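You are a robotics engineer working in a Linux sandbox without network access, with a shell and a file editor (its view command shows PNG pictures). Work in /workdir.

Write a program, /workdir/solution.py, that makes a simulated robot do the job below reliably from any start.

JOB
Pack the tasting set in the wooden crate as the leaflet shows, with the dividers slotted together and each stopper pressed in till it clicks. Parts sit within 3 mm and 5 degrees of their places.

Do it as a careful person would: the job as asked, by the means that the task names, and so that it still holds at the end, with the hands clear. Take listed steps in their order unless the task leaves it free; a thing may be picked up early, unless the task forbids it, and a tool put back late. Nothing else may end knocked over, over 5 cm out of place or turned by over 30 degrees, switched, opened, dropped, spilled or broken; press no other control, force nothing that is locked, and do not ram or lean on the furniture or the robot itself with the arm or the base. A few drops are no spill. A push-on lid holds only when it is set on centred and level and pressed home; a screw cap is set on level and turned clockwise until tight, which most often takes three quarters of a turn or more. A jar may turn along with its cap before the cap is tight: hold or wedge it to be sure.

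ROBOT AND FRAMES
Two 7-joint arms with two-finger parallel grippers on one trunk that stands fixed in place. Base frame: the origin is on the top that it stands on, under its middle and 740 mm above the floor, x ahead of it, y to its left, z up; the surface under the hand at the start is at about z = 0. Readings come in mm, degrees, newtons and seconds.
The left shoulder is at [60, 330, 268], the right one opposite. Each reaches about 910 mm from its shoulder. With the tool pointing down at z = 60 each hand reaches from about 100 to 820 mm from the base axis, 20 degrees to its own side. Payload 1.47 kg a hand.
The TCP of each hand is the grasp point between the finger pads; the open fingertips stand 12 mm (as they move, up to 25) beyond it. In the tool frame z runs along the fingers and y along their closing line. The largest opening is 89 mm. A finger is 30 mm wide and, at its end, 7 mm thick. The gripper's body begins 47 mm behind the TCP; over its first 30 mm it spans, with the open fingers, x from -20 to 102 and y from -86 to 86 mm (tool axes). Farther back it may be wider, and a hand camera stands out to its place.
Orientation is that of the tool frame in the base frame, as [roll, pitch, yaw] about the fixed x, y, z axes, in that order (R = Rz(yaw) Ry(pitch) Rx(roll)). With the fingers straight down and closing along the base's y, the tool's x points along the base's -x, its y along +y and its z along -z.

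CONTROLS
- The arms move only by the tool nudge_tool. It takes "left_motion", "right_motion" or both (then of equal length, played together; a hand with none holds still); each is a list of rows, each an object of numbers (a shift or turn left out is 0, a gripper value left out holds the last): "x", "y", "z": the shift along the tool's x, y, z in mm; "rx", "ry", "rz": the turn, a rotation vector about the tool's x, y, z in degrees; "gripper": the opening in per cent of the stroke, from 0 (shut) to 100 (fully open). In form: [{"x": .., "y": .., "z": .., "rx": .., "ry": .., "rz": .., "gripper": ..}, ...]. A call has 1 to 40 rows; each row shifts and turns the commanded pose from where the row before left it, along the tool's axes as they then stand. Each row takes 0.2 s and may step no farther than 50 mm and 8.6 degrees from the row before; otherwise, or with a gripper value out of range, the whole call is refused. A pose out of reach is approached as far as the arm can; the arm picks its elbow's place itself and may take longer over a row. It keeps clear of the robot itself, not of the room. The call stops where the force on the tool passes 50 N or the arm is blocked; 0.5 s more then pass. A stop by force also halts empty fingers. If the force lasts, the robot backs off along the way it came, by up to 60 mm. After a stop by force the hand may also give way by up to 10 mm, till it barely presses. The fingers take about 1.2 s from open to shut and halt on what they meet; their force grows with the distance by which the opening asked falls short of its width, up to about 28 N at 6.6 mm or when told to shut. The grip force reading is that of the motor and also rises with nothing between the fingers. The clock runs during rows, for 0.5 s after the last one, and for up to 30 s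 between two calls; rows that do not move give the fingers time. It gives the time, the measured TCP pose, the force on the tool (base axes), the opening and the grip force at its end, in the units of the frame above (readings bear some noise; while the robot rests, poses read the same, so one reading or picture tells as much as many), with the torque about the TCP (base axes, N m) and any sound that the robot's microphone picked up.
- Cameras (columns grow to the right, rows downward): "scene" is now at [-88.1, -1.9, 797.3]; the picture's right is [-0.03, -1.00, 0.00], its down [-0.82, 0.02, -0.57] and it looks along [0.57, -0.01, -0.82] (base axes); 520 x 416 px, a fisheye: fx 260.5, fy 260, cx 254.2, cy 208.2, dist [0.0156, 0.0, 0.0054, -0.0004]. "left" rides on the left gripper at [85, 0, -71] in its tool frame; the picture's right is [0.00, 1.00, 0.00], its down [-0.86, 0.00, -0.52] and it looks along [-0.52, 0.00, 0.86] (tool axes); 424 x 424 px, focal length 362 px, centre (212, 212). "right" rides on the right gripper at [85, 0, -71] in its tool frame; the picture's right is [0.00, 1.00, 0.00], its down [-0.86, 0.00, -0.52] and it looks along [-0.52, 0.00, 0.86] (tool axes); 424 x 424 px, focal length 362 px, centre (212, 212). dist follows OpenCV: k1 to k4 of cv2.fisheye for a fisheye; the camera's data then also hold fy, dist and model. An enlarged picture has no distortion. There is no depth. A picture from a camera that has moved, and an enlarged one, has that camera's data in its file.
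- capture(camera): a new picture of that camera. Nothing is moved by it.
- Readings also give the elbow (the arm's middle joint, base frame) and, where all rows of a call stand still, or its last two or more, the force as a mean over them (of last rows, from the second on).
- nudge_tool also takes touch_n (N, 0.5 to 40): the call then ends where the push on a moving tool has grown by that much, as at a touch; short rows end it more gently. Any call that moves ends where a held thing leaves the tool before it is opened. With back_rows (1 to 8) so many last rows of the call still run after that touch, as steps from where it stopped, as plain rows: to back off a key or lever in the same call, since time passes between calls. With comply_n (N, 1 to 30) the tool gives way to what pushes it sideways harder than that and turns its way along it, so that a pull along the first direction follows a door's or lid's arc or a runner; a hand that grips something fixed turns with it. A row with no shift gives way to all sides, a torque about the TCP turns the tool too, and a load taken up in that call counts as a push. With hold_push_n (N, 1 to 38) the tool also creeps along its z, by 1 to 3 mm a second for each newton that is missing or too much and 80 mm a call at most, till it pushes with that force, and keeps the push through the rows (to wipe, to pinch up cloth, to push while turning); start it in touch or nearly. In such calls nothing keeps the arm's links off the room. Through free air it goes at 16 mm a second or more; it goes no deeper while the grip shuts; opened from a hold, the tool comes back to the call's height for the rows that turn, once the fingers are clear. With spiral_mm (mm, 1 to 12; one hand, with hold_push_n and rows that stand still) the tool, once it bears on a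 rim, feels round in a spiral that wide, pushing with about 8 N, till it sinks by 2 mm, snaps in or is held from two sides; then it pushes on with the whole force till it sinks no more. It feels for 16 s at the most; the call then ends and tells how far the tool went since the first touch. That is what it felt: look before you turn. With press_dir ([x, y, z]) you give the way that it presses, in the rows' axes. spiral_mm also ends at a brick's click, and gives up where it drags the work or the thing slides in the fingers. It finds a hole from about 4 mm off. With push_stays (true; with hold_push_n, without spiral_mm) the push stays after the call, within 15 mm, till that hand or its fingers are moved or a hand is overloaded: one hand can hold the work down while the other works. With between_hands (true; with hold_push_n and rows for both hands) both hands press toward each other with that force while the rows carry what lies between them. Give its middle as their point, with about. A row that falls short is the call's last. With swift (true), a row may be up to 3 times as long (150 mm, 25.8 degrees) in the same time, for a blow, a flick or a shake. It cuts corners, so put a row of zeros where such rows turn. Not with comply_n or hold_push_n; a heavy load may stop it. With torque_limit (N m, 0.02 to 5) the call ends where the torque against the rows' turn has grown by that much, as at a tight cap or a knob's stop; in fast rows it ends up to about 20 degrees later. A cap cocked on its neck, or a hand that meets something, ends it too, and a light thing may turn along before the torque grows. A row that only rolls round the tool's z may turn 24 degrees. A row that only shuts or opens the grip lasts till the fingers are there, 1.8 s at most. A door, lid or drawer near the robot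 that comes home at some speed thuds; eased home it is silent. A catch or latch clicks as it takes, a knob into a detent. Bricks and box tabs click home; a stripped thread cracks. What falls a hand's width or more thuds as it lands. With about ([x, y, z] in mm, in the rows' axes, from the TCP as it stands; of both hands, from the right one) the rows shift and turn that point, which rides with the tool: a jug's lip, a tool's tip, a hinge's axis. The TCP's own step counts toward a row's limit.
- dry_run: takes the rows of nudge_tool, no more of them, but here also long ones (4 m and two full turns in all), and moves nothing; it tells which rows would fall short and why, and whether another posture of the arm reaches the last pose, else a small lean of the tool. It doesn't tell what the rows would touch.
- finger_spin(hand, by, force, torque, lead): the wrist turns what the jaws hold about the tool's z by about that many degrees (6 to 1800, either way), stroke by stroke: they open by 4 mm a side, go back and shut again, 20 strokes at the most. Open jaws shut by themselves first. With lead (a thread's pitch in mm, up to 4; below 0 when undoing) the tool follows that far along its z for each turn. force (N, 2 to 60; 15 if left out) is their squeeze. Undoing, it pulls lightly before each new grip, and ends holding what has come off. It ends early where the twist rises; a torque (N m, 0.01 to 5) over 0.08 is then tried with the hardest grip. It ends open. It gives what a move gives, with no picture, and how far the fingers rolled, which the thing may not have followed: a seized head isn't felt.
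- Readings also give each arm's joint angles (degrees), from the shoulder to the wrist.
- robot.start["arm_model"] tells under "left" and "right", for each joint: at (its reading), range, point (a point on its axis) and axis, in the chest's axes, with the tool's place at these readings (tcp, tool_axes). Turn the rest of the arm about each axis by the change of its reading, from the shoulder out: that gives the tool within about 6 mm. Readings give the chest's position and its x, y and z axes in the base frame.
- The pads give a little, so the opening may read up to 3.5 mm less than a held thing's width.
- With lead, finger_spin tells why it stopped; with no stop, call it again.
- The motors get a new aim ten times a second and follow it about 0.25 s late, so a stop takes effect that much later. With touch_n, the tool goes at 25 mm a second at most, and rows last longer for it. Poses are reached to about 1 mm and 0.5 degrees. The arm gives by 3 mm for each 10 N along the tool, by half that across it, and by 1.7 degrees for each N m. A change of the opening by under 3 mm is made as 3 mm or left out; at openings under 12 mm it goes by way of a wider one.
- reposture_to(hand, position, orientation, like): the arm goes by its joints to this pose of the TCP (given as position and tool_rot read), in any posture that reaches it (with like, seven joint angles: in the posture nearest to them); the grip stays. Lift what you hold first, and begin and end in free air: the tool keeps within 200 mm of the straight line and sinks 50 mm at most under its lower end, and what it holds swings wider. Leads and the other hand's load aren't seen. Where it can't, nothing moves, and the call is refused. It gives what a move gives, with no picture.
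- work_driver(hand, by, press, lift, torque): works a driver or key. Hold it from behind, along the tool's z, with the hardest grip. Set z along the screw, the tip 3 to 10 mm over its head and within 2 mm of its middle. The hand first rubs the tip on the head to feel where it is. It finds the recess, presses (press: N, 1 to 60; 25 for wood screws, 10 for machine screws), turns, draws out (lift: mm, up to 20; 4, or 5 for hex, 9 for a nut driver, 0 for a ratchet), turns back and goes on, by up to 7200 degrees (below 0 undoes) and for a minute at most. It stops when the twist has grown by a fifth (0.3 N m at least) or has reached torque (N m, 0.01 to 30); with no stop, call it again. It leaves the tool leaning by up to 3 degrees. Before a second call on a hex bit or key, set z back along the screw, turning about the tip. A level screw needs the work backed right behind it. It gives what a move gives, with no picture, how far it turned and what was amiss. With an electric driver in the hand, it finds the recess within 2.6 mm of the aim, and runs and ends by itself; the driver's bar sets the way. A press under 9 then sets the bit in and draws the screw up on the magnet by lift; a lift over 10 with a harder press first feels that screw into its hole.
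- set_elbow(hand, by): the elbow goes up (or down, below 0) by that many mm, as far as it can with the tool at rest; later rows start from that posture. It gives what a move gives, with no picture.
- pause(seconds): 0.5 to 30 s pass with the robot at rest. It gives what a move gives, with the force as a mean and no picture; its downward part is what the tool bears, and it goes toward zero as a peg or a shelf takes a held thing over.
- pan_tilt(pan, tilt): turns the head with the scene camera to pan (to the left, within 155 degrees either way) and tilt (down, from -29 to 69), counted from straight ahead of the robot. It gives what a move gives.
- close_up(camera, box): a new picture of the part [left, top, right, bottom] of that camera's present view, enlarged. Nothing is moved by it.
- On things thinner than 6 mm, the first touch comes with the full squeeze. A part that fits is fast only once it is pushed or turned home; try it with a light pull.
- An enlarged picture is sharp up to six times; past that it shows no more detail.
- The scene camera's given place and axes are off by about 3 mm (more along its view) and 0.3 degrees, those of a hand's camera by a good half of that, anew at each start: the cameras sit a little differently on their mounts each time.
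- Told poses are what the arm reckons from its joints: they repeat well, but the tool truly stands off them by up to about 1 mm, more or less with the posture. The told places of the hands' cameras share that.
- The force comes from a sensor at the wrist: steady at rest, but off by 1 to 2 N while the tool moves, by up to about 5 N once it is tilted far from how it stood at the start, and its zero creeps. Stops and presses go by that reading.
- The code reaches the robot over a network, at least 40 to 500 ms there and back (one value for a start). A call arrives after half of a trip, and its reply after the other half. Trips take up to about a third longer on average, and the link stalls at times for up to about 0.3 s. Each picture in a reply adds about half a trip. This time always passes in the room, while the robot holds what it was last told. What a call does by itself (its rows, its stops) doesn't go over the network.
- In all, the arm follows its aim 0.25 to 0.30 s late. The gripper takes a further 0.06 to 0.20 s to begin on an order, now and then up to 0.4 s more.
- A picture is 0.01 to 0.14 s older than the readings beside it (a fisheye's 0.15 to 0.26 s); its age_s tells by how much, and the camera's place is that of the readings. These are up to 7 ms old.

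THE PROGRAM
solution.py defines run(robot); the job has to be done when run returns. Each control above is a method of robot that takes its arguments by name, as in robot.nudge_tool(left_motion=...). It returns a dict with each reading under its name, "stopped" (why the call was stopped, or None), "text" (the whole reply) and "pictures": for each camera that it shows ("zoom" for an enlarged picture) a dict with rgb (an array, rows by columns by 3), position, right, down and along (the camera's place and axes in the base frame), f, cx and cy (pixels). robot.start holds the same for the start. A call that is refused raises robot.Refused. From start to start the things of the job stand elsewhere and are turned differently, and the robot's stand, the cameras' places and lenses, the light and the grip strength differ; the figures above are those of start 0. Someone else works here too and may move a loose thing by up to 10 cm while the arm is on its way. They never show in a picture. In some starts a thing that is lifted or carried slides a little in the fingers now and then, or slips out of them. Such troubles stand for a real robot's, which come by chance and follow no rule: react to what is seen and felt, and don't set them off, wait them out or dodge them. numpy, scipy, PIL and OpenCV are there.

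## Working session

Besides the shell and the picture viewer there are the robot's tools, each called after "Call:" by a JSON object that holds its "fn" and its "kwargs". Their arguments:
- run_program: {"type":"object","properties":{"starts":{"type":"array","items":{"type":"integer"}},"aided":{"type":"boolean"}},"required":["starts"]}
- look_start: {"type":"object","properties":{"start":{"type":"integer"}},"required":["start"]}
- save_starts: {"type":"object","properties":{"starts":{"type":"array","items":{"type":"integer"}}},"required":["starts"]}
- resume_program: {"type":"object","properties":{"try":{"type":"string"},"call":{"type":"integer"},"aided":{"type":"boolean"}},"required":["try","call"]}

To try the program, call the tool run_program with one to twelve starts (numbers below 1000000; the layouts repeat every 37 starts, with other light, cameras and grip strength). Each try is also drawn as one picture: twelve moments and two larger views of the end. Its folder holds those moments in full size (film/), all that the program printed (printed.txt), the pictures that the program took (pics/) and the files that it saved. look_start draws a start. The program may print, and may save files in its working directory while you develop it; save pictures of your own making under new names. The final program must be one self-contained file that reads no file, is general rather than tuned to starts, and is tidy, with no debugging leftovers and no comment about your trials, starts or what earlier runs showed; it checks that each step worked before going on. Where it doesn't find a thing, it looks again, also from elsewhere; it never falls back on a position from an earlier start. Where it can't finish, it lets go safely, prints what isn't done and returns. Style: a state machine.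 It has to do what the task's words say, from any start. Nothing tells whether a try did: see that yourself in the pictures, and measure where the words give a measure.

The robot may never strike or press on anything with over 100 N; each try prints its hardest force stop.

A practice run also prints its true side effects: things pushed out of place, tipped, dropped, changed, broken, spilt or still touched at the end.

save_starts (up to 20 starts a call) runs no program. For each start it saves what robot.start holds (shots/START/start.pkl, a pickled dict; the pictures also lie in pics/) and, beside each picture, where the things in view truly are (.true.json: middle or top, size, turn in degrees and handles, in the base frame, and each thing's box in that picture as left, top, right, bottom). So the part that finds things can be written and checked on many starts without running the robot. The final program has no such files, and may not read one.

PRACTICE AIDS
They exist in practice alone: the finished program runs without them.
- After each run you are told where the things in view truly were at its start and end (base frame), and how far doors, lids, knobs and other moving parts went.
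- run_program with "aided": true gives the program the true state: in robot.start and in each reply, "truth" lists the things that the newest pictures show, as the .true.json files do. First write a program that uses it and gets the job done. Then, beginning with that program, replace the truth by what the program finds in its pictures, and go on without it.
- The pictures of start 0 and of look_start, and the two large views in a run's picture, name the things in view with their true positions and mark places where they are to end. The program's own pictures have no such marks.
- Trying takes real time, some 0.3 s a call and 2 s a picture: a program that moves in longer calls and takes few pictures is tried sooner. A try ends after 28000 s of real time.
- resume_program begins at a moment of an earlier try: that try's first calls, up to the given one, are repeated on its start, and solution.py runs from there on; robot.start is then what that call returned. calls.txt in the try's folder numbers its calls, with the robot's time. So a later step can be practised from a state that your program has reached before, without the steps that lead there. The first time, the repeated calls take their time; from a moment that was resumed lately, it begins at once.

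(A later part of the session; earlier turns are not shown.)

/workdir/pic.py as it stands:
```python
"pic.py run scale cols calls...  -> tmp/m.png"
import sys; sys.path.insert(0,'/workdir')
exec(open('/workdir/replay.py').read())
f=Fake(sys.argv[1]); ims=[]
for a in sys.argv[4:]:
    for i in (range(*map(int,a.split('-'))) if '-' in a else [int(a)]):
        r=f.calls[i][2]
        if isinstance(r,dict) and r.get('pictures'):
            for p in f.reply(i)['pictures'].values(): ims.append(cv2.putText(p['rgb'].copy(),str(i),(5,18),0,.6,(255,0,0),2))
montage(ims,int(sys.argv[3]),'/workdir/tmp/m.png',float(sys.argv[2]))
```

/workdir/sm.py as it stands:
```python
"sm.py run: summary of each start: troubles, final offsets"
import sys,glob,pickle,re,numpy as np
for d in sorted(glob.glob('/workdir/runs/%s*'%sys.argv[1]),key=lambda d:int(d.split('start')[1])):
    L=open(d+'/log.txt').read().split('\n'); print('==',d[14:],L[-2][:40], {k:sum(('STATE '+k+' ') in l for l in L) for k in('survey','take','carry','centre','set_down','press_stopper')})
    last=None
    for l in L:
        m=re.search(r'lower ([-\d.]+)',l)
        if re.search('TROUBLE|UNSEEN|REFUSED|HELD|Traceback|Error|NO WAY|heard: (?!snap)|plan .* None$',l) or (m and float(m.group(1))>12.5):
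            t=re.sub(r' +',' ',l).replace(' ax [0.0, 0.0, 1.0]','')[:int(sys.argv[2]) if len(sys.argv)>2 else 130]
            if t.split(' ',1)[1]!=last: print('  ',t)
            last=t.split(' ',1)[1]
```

```bash
cd /workdir; python3 sm.py 037 140 | grep -v "doesn't go in\|lower 1[0-9]\|lower 4" | head -60; grep -n "isn't on its bottle" runs/037_start142/log.txt
```

```text
== 037_start112 1041/1976   REPOSTURE right {'survey': 2, 'take': 25, 'carry': 22, 'centre': 0, 'set_down': 2, 'press_stopper': 3}
   233/491 HELD short divider [366.9 86.4 133.1] yaw 0.0 changed 0.2 err [-1.1 -0.6 2.6] tilt 0 gap 2.9
   283/594 HELD short divider [367.2 29.7 133.4] yaw 179.6 changed 0.2 err [-1.8 0.7 4.9] tilt 1 gap 2.9
   716/1357 TROUBLE take the fingers didn't get hold of the orange glass
   907/1718 NO WAY [ 208.8 -239.8 150.2]
== 037_start117 1080/1647   REPOSTURE right {'survey': 1, 'take': 24, 'carry': 24, 'centre': 1, 'set_down': 4, 'press_stopper': 3}
   239/447 HELD short divider [234.8 388. 78.6] yaw -90.0 changed 0.5 err [-0.2 -3. 0.1] tilt 0 gap 2.7
   245/456 HELD short divider [314.5 186.4 133.5] yaw -179.8 changed 0.5 err [-2.5 0.4 0. ] tilt 0 gap 2.7
== 037_start118 1137/1884   REPOSTURE right {'survey': 1, 'take': 31, 'carry': 27, 'centre': 0, 'set_down': 7, 'press_stopper': 3}
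   467/837 NO WAY [ 205.7 -344. 100.2]
   474/865 NO WAY [ 206.1 -338.5 103.2]
   475/865 NO WAY [ 206.4 -335.4 103.6]
   1066/1774 HELD green glass [ 426. -156.3 98.3] ax [0.0, -1.0, 0.02] changed 0.4 err [-0. 3.7 0.3] tilt 86 gap 43.2
   1071/1784 HELD green glass [ 335. -204.5 109.4] ax [0.0, -0.0, 1.0] changed 0.4 err [ 0. 0.5 -3.6] tilt 3 gap 43.2
== 037_start119 993/1418   REPOSTURE right {'survey': 1, 'take': 26, 'carry': 24, 'centre': 0, 'set_down': 4, 'press_stopper': 3}
   399/651 HELD green bottle [ 462.8 -377.2 90.9] ax [0.1, -0.99, -0.02] changed 0.8 err [-0.2 2.8 -0.1] tilt 90 gap 43.2
   872/1240 NO WAY [ 103.6 -127.6 101.7]
   875/1246 NO WAY [ 106.5 -127.5 104.8]
== 037_start126 1211/1824   REPOSTURE right {'survey': 5, 'take': 26, 'carry': 23, 'centre': 1, 'set_down': 3, 'press_stopper': 3}
   401/658 TROUBLE take stopped in row 5 (right hand): the held thing left the tool; the commanded pose is now the measured one
   456/747 TROUBLE take the orange bottle isn't seen where it was
   838/1265 TROUBLE take stopped in row 5 (right hand): the held thing left the tool; the commanded pose is now the measured one
   895/1353 TROUBLE carry stopped in row 10 (right hand): the held thing left the tool; the commanded pose is now the measured one
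   937/1419 UNSEEN blue glass 8 views q0.24
   1102/1660 HELD green glass [ 140.5 -207.4 83.8] ax [-1.0, 0.03, -0.05] changed 10.0 err [-7.5 0.6 -6.2] tilt 86 gap 40.8
   1107/1667 HELD green glass [ 410.1 -280.4 100. ] ax [-0.0, -1.0, 0.06] changed 10.0 err [ 0.1 -7.4 -6. ] tilt 80 gap 40.8
== 037_start138 1224/2037   REPOSTURE right {'survey': 3, 'take': 28, 'carry': 25, 'centre': 1, 'set_down': 5, 'press_stopper': 3}
   445/783 HELD blue bottle [ 558.5 -369.8 93.1] ax [-0.0, -1.0, 0.03] changed 0.6 err [ 0.5 -0.8 3.1] tilt 89 gap 43.2
   691/1135 TROUBLE take stopped in row 5 (right hand): the held thing left the tool; the commanded pose is now the measured one
   1085/1775 HELD green glass [ 663.5 -240.7 88. ] ax [0.99, 0.06, 0.14] changed 0.2 err [ 2.5 -0.7 -1. ] tilt 87 gap 41.9
== 037_start142 1997/2993   REPOSTURE right {'survey': 2, 'take': 29, 'carry': 91, 'centre': 1, 'set_down': 13, 'press_stopper': 3}
   435/790 plan orange bottle [ 159.5 -389.5 21.9] ax [-0.04, -1.0, -0.02] None
   602/1064 HELD stopper [322.5 164.8 183.8] ax [0.32, 0.08, 0.94] changed 6.4 gap 23.7
   609/1070 HELD stopper [323.3 165.3 192.8] ax [-0.4, -0.1, 0.91] changed 7.7 gap 23.7
   616/1076 HELD stopper [318.2 164.2 184.9] ax [0.39, 0.1, 0.91] changed 11.5 gap 23.7
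   624/1083 HELD stopper [320.4 164.1 189.6] ax [0.0, -0.0, 1.0] changed 11.5 gap 23.7
   642/1114 TROUBLE press_stopper the stopper isn't on its bottle
   891/1494 lower 24.7 xy [0.4 0.8] F [0.0, 0.6, 0.0]
   900/1505 lower 24.9 xy [0.1 0. ] F [0.3, 0.6, 0.0]
   910/1516 lower 24.5 xy [0.1 0.4] F [0.1, 0.7, -0.1]
   921/1529 lower 24.5 xy [0.6 0.4] F [0.4, 0.5, 0.0]
   930/1539 lower 24.3 xy [0.1 0.6] F [0.4, 0.3, -0.3]
   943/1554 lower 24.5 xy [0.8 0.3] F [0.2, 1.1, 0.3]
   1020/1686 lower 25.2 xy [-0.1 -1.3] F [-0.4, -0.1, 1.1]
   1031/1699 lower 25.3 xy [ 0.4 -0.9] F [0.0, -0.2, 1.5]
   1043/1713 lower 25.3 xy [ 0.2 -0.6] F [-0.5, 0.0, 1.6]
   1053/1725 lower 25.4 xy [-0. 0.3] F [-0.3, 0.1, 1.6]
   1064/1738 lower 25.2 xy [ 0.2 -0.7] F [-0.4, 0.3, 1.7]
   1075/1752 lower 25.3 xy [ 0.6 -1.5] F [-0.4, 0.1, 1.0]
   1119/1829 lower 24.7 xy [-0.6 -0. ] F [0.3, -0.2, 0.3]
   1129/1841 lower 24.8 xy [0.6 0.4] F [0.4, 0.1, 0.5]
   1138/1853 lower 24.8 xy [ 0.7 -0.2] F [0.1, 0.4, 0.4]
   1148/1866 lower 24.6 xy [-0.1 0.7] F [0.4, 0.3, 0.2]
   1159/1879 lower 24.7 xy [0.3 0.3] F [0.5, 0.2, 0.2]
   1169/1892 lower 24.8 xy [ 0.1 -0.4] F [0.1, 0.1, 0.6]
   1206/1945 lower 24.9 xy [ 0.5 -0.7] F [0.3, 0.7, 0.7]
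   1217/1958 lower 24.7 xy [ 0.2 -0.9] F [0.1, 0.1, 0.6]
   1226/1970 lower 24.8 xy [0.8 0.6] F [0.5, 0.4, 0.7]
   1237/1984 lower 25.0 xy [0.5 0.4] F [0.0, 0.7, 0.4]
   1247/1996 lower 24.8 xy [ 1.1 -0.2] F [0.2, 0.5, 0.3]
239:642/1114 TROUBLE press_stopper the stopper isn't on its bottle
```

```bash
cd /workdir && awk -F/ '($1+0>=575 && $1+0<=760)' runs/037_start142/log.txt | cut -c1-190 | grep -v "crate\|mat \|drift\|shift" | head -70; python3 pic.py 037_start142 0.6 6 585-642
```

```text
580/1035   offset blue bottle [-1.   0.3] q0.46 err [ 0.7  0.6 -0.5] tilt 0
580/1035 STATE choose cpu 42
580/1035   plan stopper [174.  -42.2  21. ] ax [0.0, 0.0, 1.0] right b0 w24 c0/1/0 lean 0/0 way [0. 0. 1.] to stopper [320.7 164.3 120. ] ax [0.0, 0.0, 1.0]
580/1035 STATE take cpu 42
587/1043   fit track stopper [173.8 -41.7  21. ] ax [0.0, 0.0, 1.0] moved [-0.2  0.4  0. ] 0deg q0.55 
590/1052   gap 23.7
595/1056 STATE carry cpu 43
602/1064   HELD stopper [322.5 164.8 183.8] ax [0.32, 0.08, 0.94] changed 6.4  gap 23.7
603/1064   offset green bottle [0.8 0.9] q0.55 err [ 1.1  0.2 -0.5] tilt 0
603/1064 STATE carry cpu 43
609/1070   HELD stopper [323.3 165.3 192.8] ax [-0.4, -0.1, 0.91] changed 7.7  gap 23.7
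610/1070   offset green bottle [0.6 1. ] q0.48 err [ 1.   0.7 -0.5] tilt 0
610/1070 STATE carry cpu 43
616/1076   HELD stopper [318.2 164.2 184.9] ax [0.39, 0.1, 0.91] changed 11.5  gap 23.7
617/1076   offset green bottle [0.7 0.9] q0.58 err [ 1.3  0.2 -0.5] tilt 0
617/1076 STATE carry cpu 44
624/1083   HELD stopper [320.4 164.1 189.6] ax [0.0, -0.0, 1.0] changed 11.5  gap 23.7
625/1083   offset green bottle [0.6 1. ] q0.48 err [ 1.1  0.4 -0.5] tilt 0
625/1083 STATE seat_stopper cpu 44
628/1092   lower 4.8 xy [0.8 0.3] F [0.9, 0.5, -0.1]
631/1097 STATE choose cpu 44
631/1097 STATE press_stopper cpu 44
636/1101   offset green bottle [ 2.3 -5.2] q0.45 err [-5.  -1.1 -0.5] tilt 0
637/1104   gap 0.0
642/1114   lower -8.1 xy [-0.  -0.1] F [0.5, 0.3, -0.3]
642/1114 TROUBLE press_stopper the stopper isn't on its bottle
642/1114 STATE recover cpu 45
647/1120 STATE survey cpu 45
652/1134   REPOSTURE right
684/1187 STATE take_stock cpu 50
684/1187   fit take_stock stopper [310.8 162.4 110. ] ax [0.0, 0.0, 1.0] moved [-2.6  0.1  0. ] 0deg q0.19 
684/1187   fit take_stock stopper [262.  169.3 110. ] ax [0.0, 0.0, 1.0] moved [-0.3  4.   0. ] 0deg q0.39 
684/1187   identify 8 views; unseen [('stopper', 'brown')]
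711/1239   identify 13 views; unseen [] 
726/1270   identify 16 views; unseen [('stopper', 'brown')]
726/1270 STATE choose cpu 54
726/1270 STATE centre cpu 54
726/1270   plan green bottle [313.4 162.2  62.5] ax [0.0, 0.0, 1.0] right b0 w23 c0/4/3 lean 0/0 way [0. 0. 1.] to green bottle [318.7 164.5  62.5] ax [0.0, 0.0, 1.0]
733/1278   offset green bottle [1.4 1.8] q0.57 err [ 1.1 -0.7 -0.5] tilt 0
738/1289   gap 22.8
750/1302   offset green bottle [ 0.  -0.4] q0.53 err [ 0.7 -0.  -0.5] tilt 0
750/1302 STATE choose cpu 55
750/1302   plan stopper [120.2  -4.9  13.5] ax [-0.03, -0.01, 1.0] right b0 w24 c0/7/0 lean 2/0 way [0. 0. 1.] to stopper [317.7 165.  120. ] ax [0.0, 0.0, 1.0]
750/1302 STATE take cpu 55
758/1311   fit track stopper [120.   -4.8  13.5] ax [-0.03, -0.01, 1.0] moved [-0.2  0.1  0. ] 0deg q0.60 
```

View /workdir/tmp/m.png

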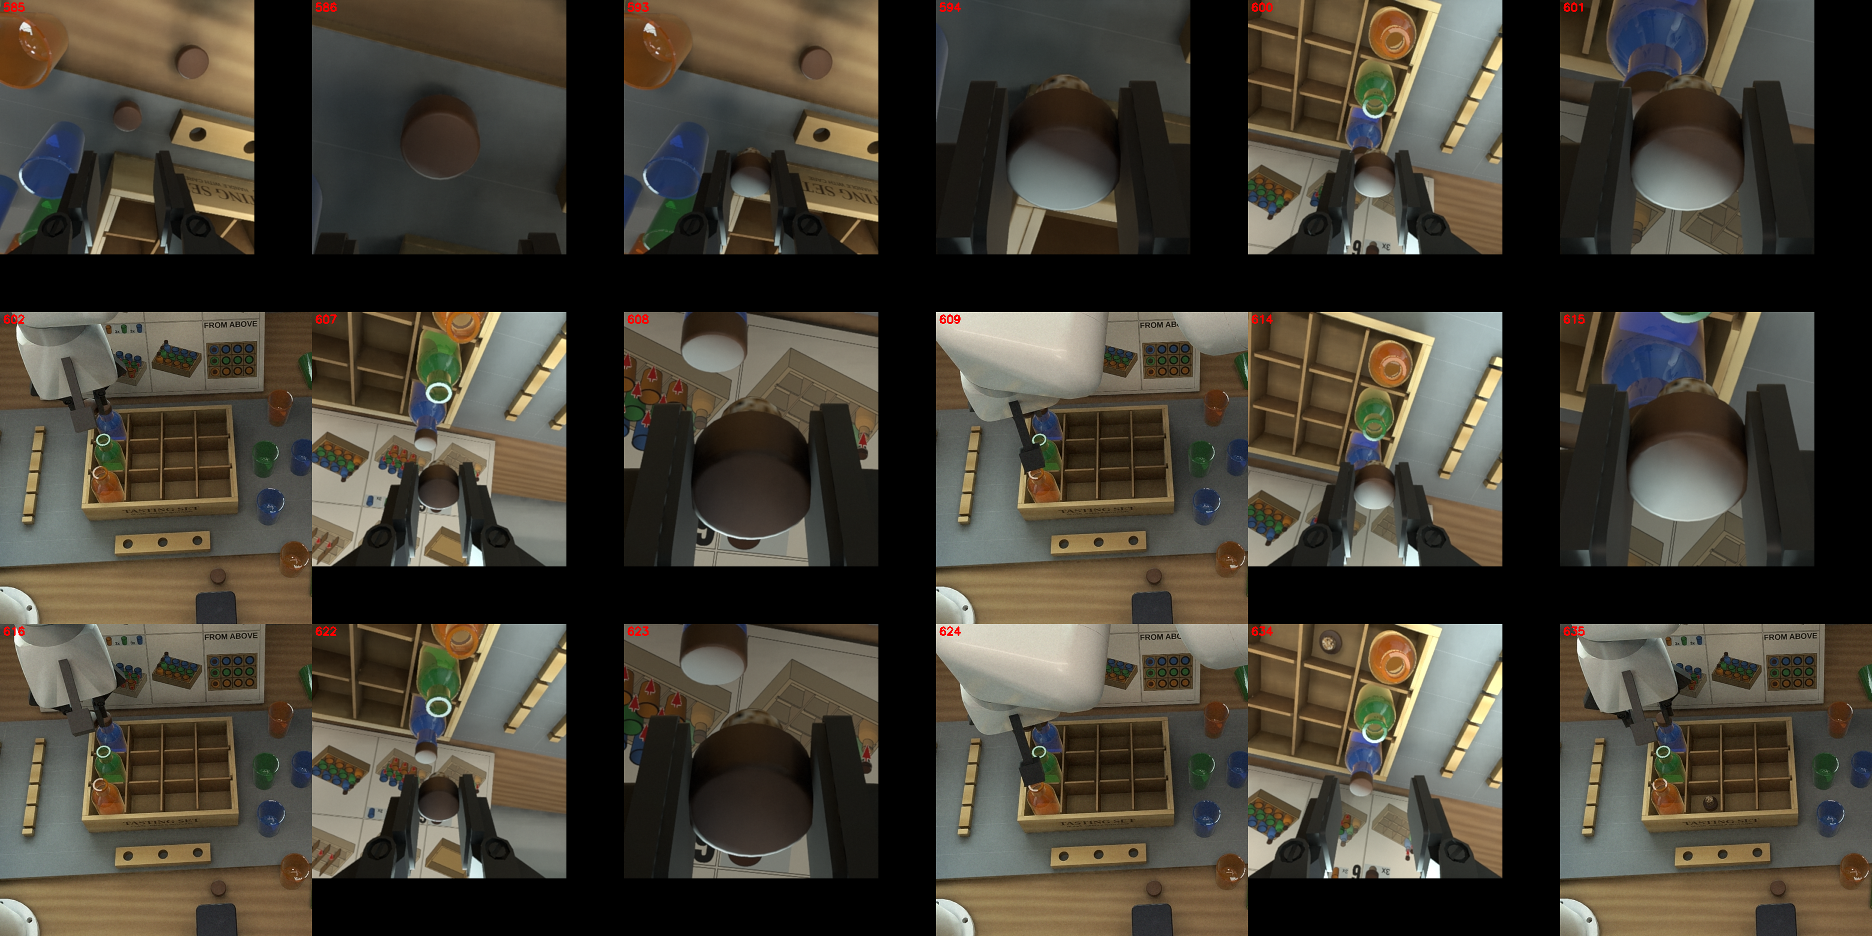

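```bash
cd /workdir && ls && ls src && wc -l src/*
```

```text
base.py
build.py
cases.py
cl.py
collect.py
dev.py
devtail.py
ed.py
exp.py
fl.sh
kin.py
lg.sh
ov.py
pic.py
pics
replay.py
runs
shots
sm.py
solution.py
src
start0
tmp
tools.py
a_geometry.py
b_view.py
c_robot.py
d_fixtures.py
e_solids.py
f_dividers.py
g_world.py
h_plan.py
i_arm.py
j_job.py
   131 src/a_geometry.py
   146 src/b_view.py
   173 src/c_robot.py
   137 src/d_fixtures.py
   321 src/e_solids.py
   202 src/f_dividers.py
   179 src/g_world.py
   372 src/h_plan.py
   183 src/i_arm.py
   862 src/j_job.py
  2706 total
```

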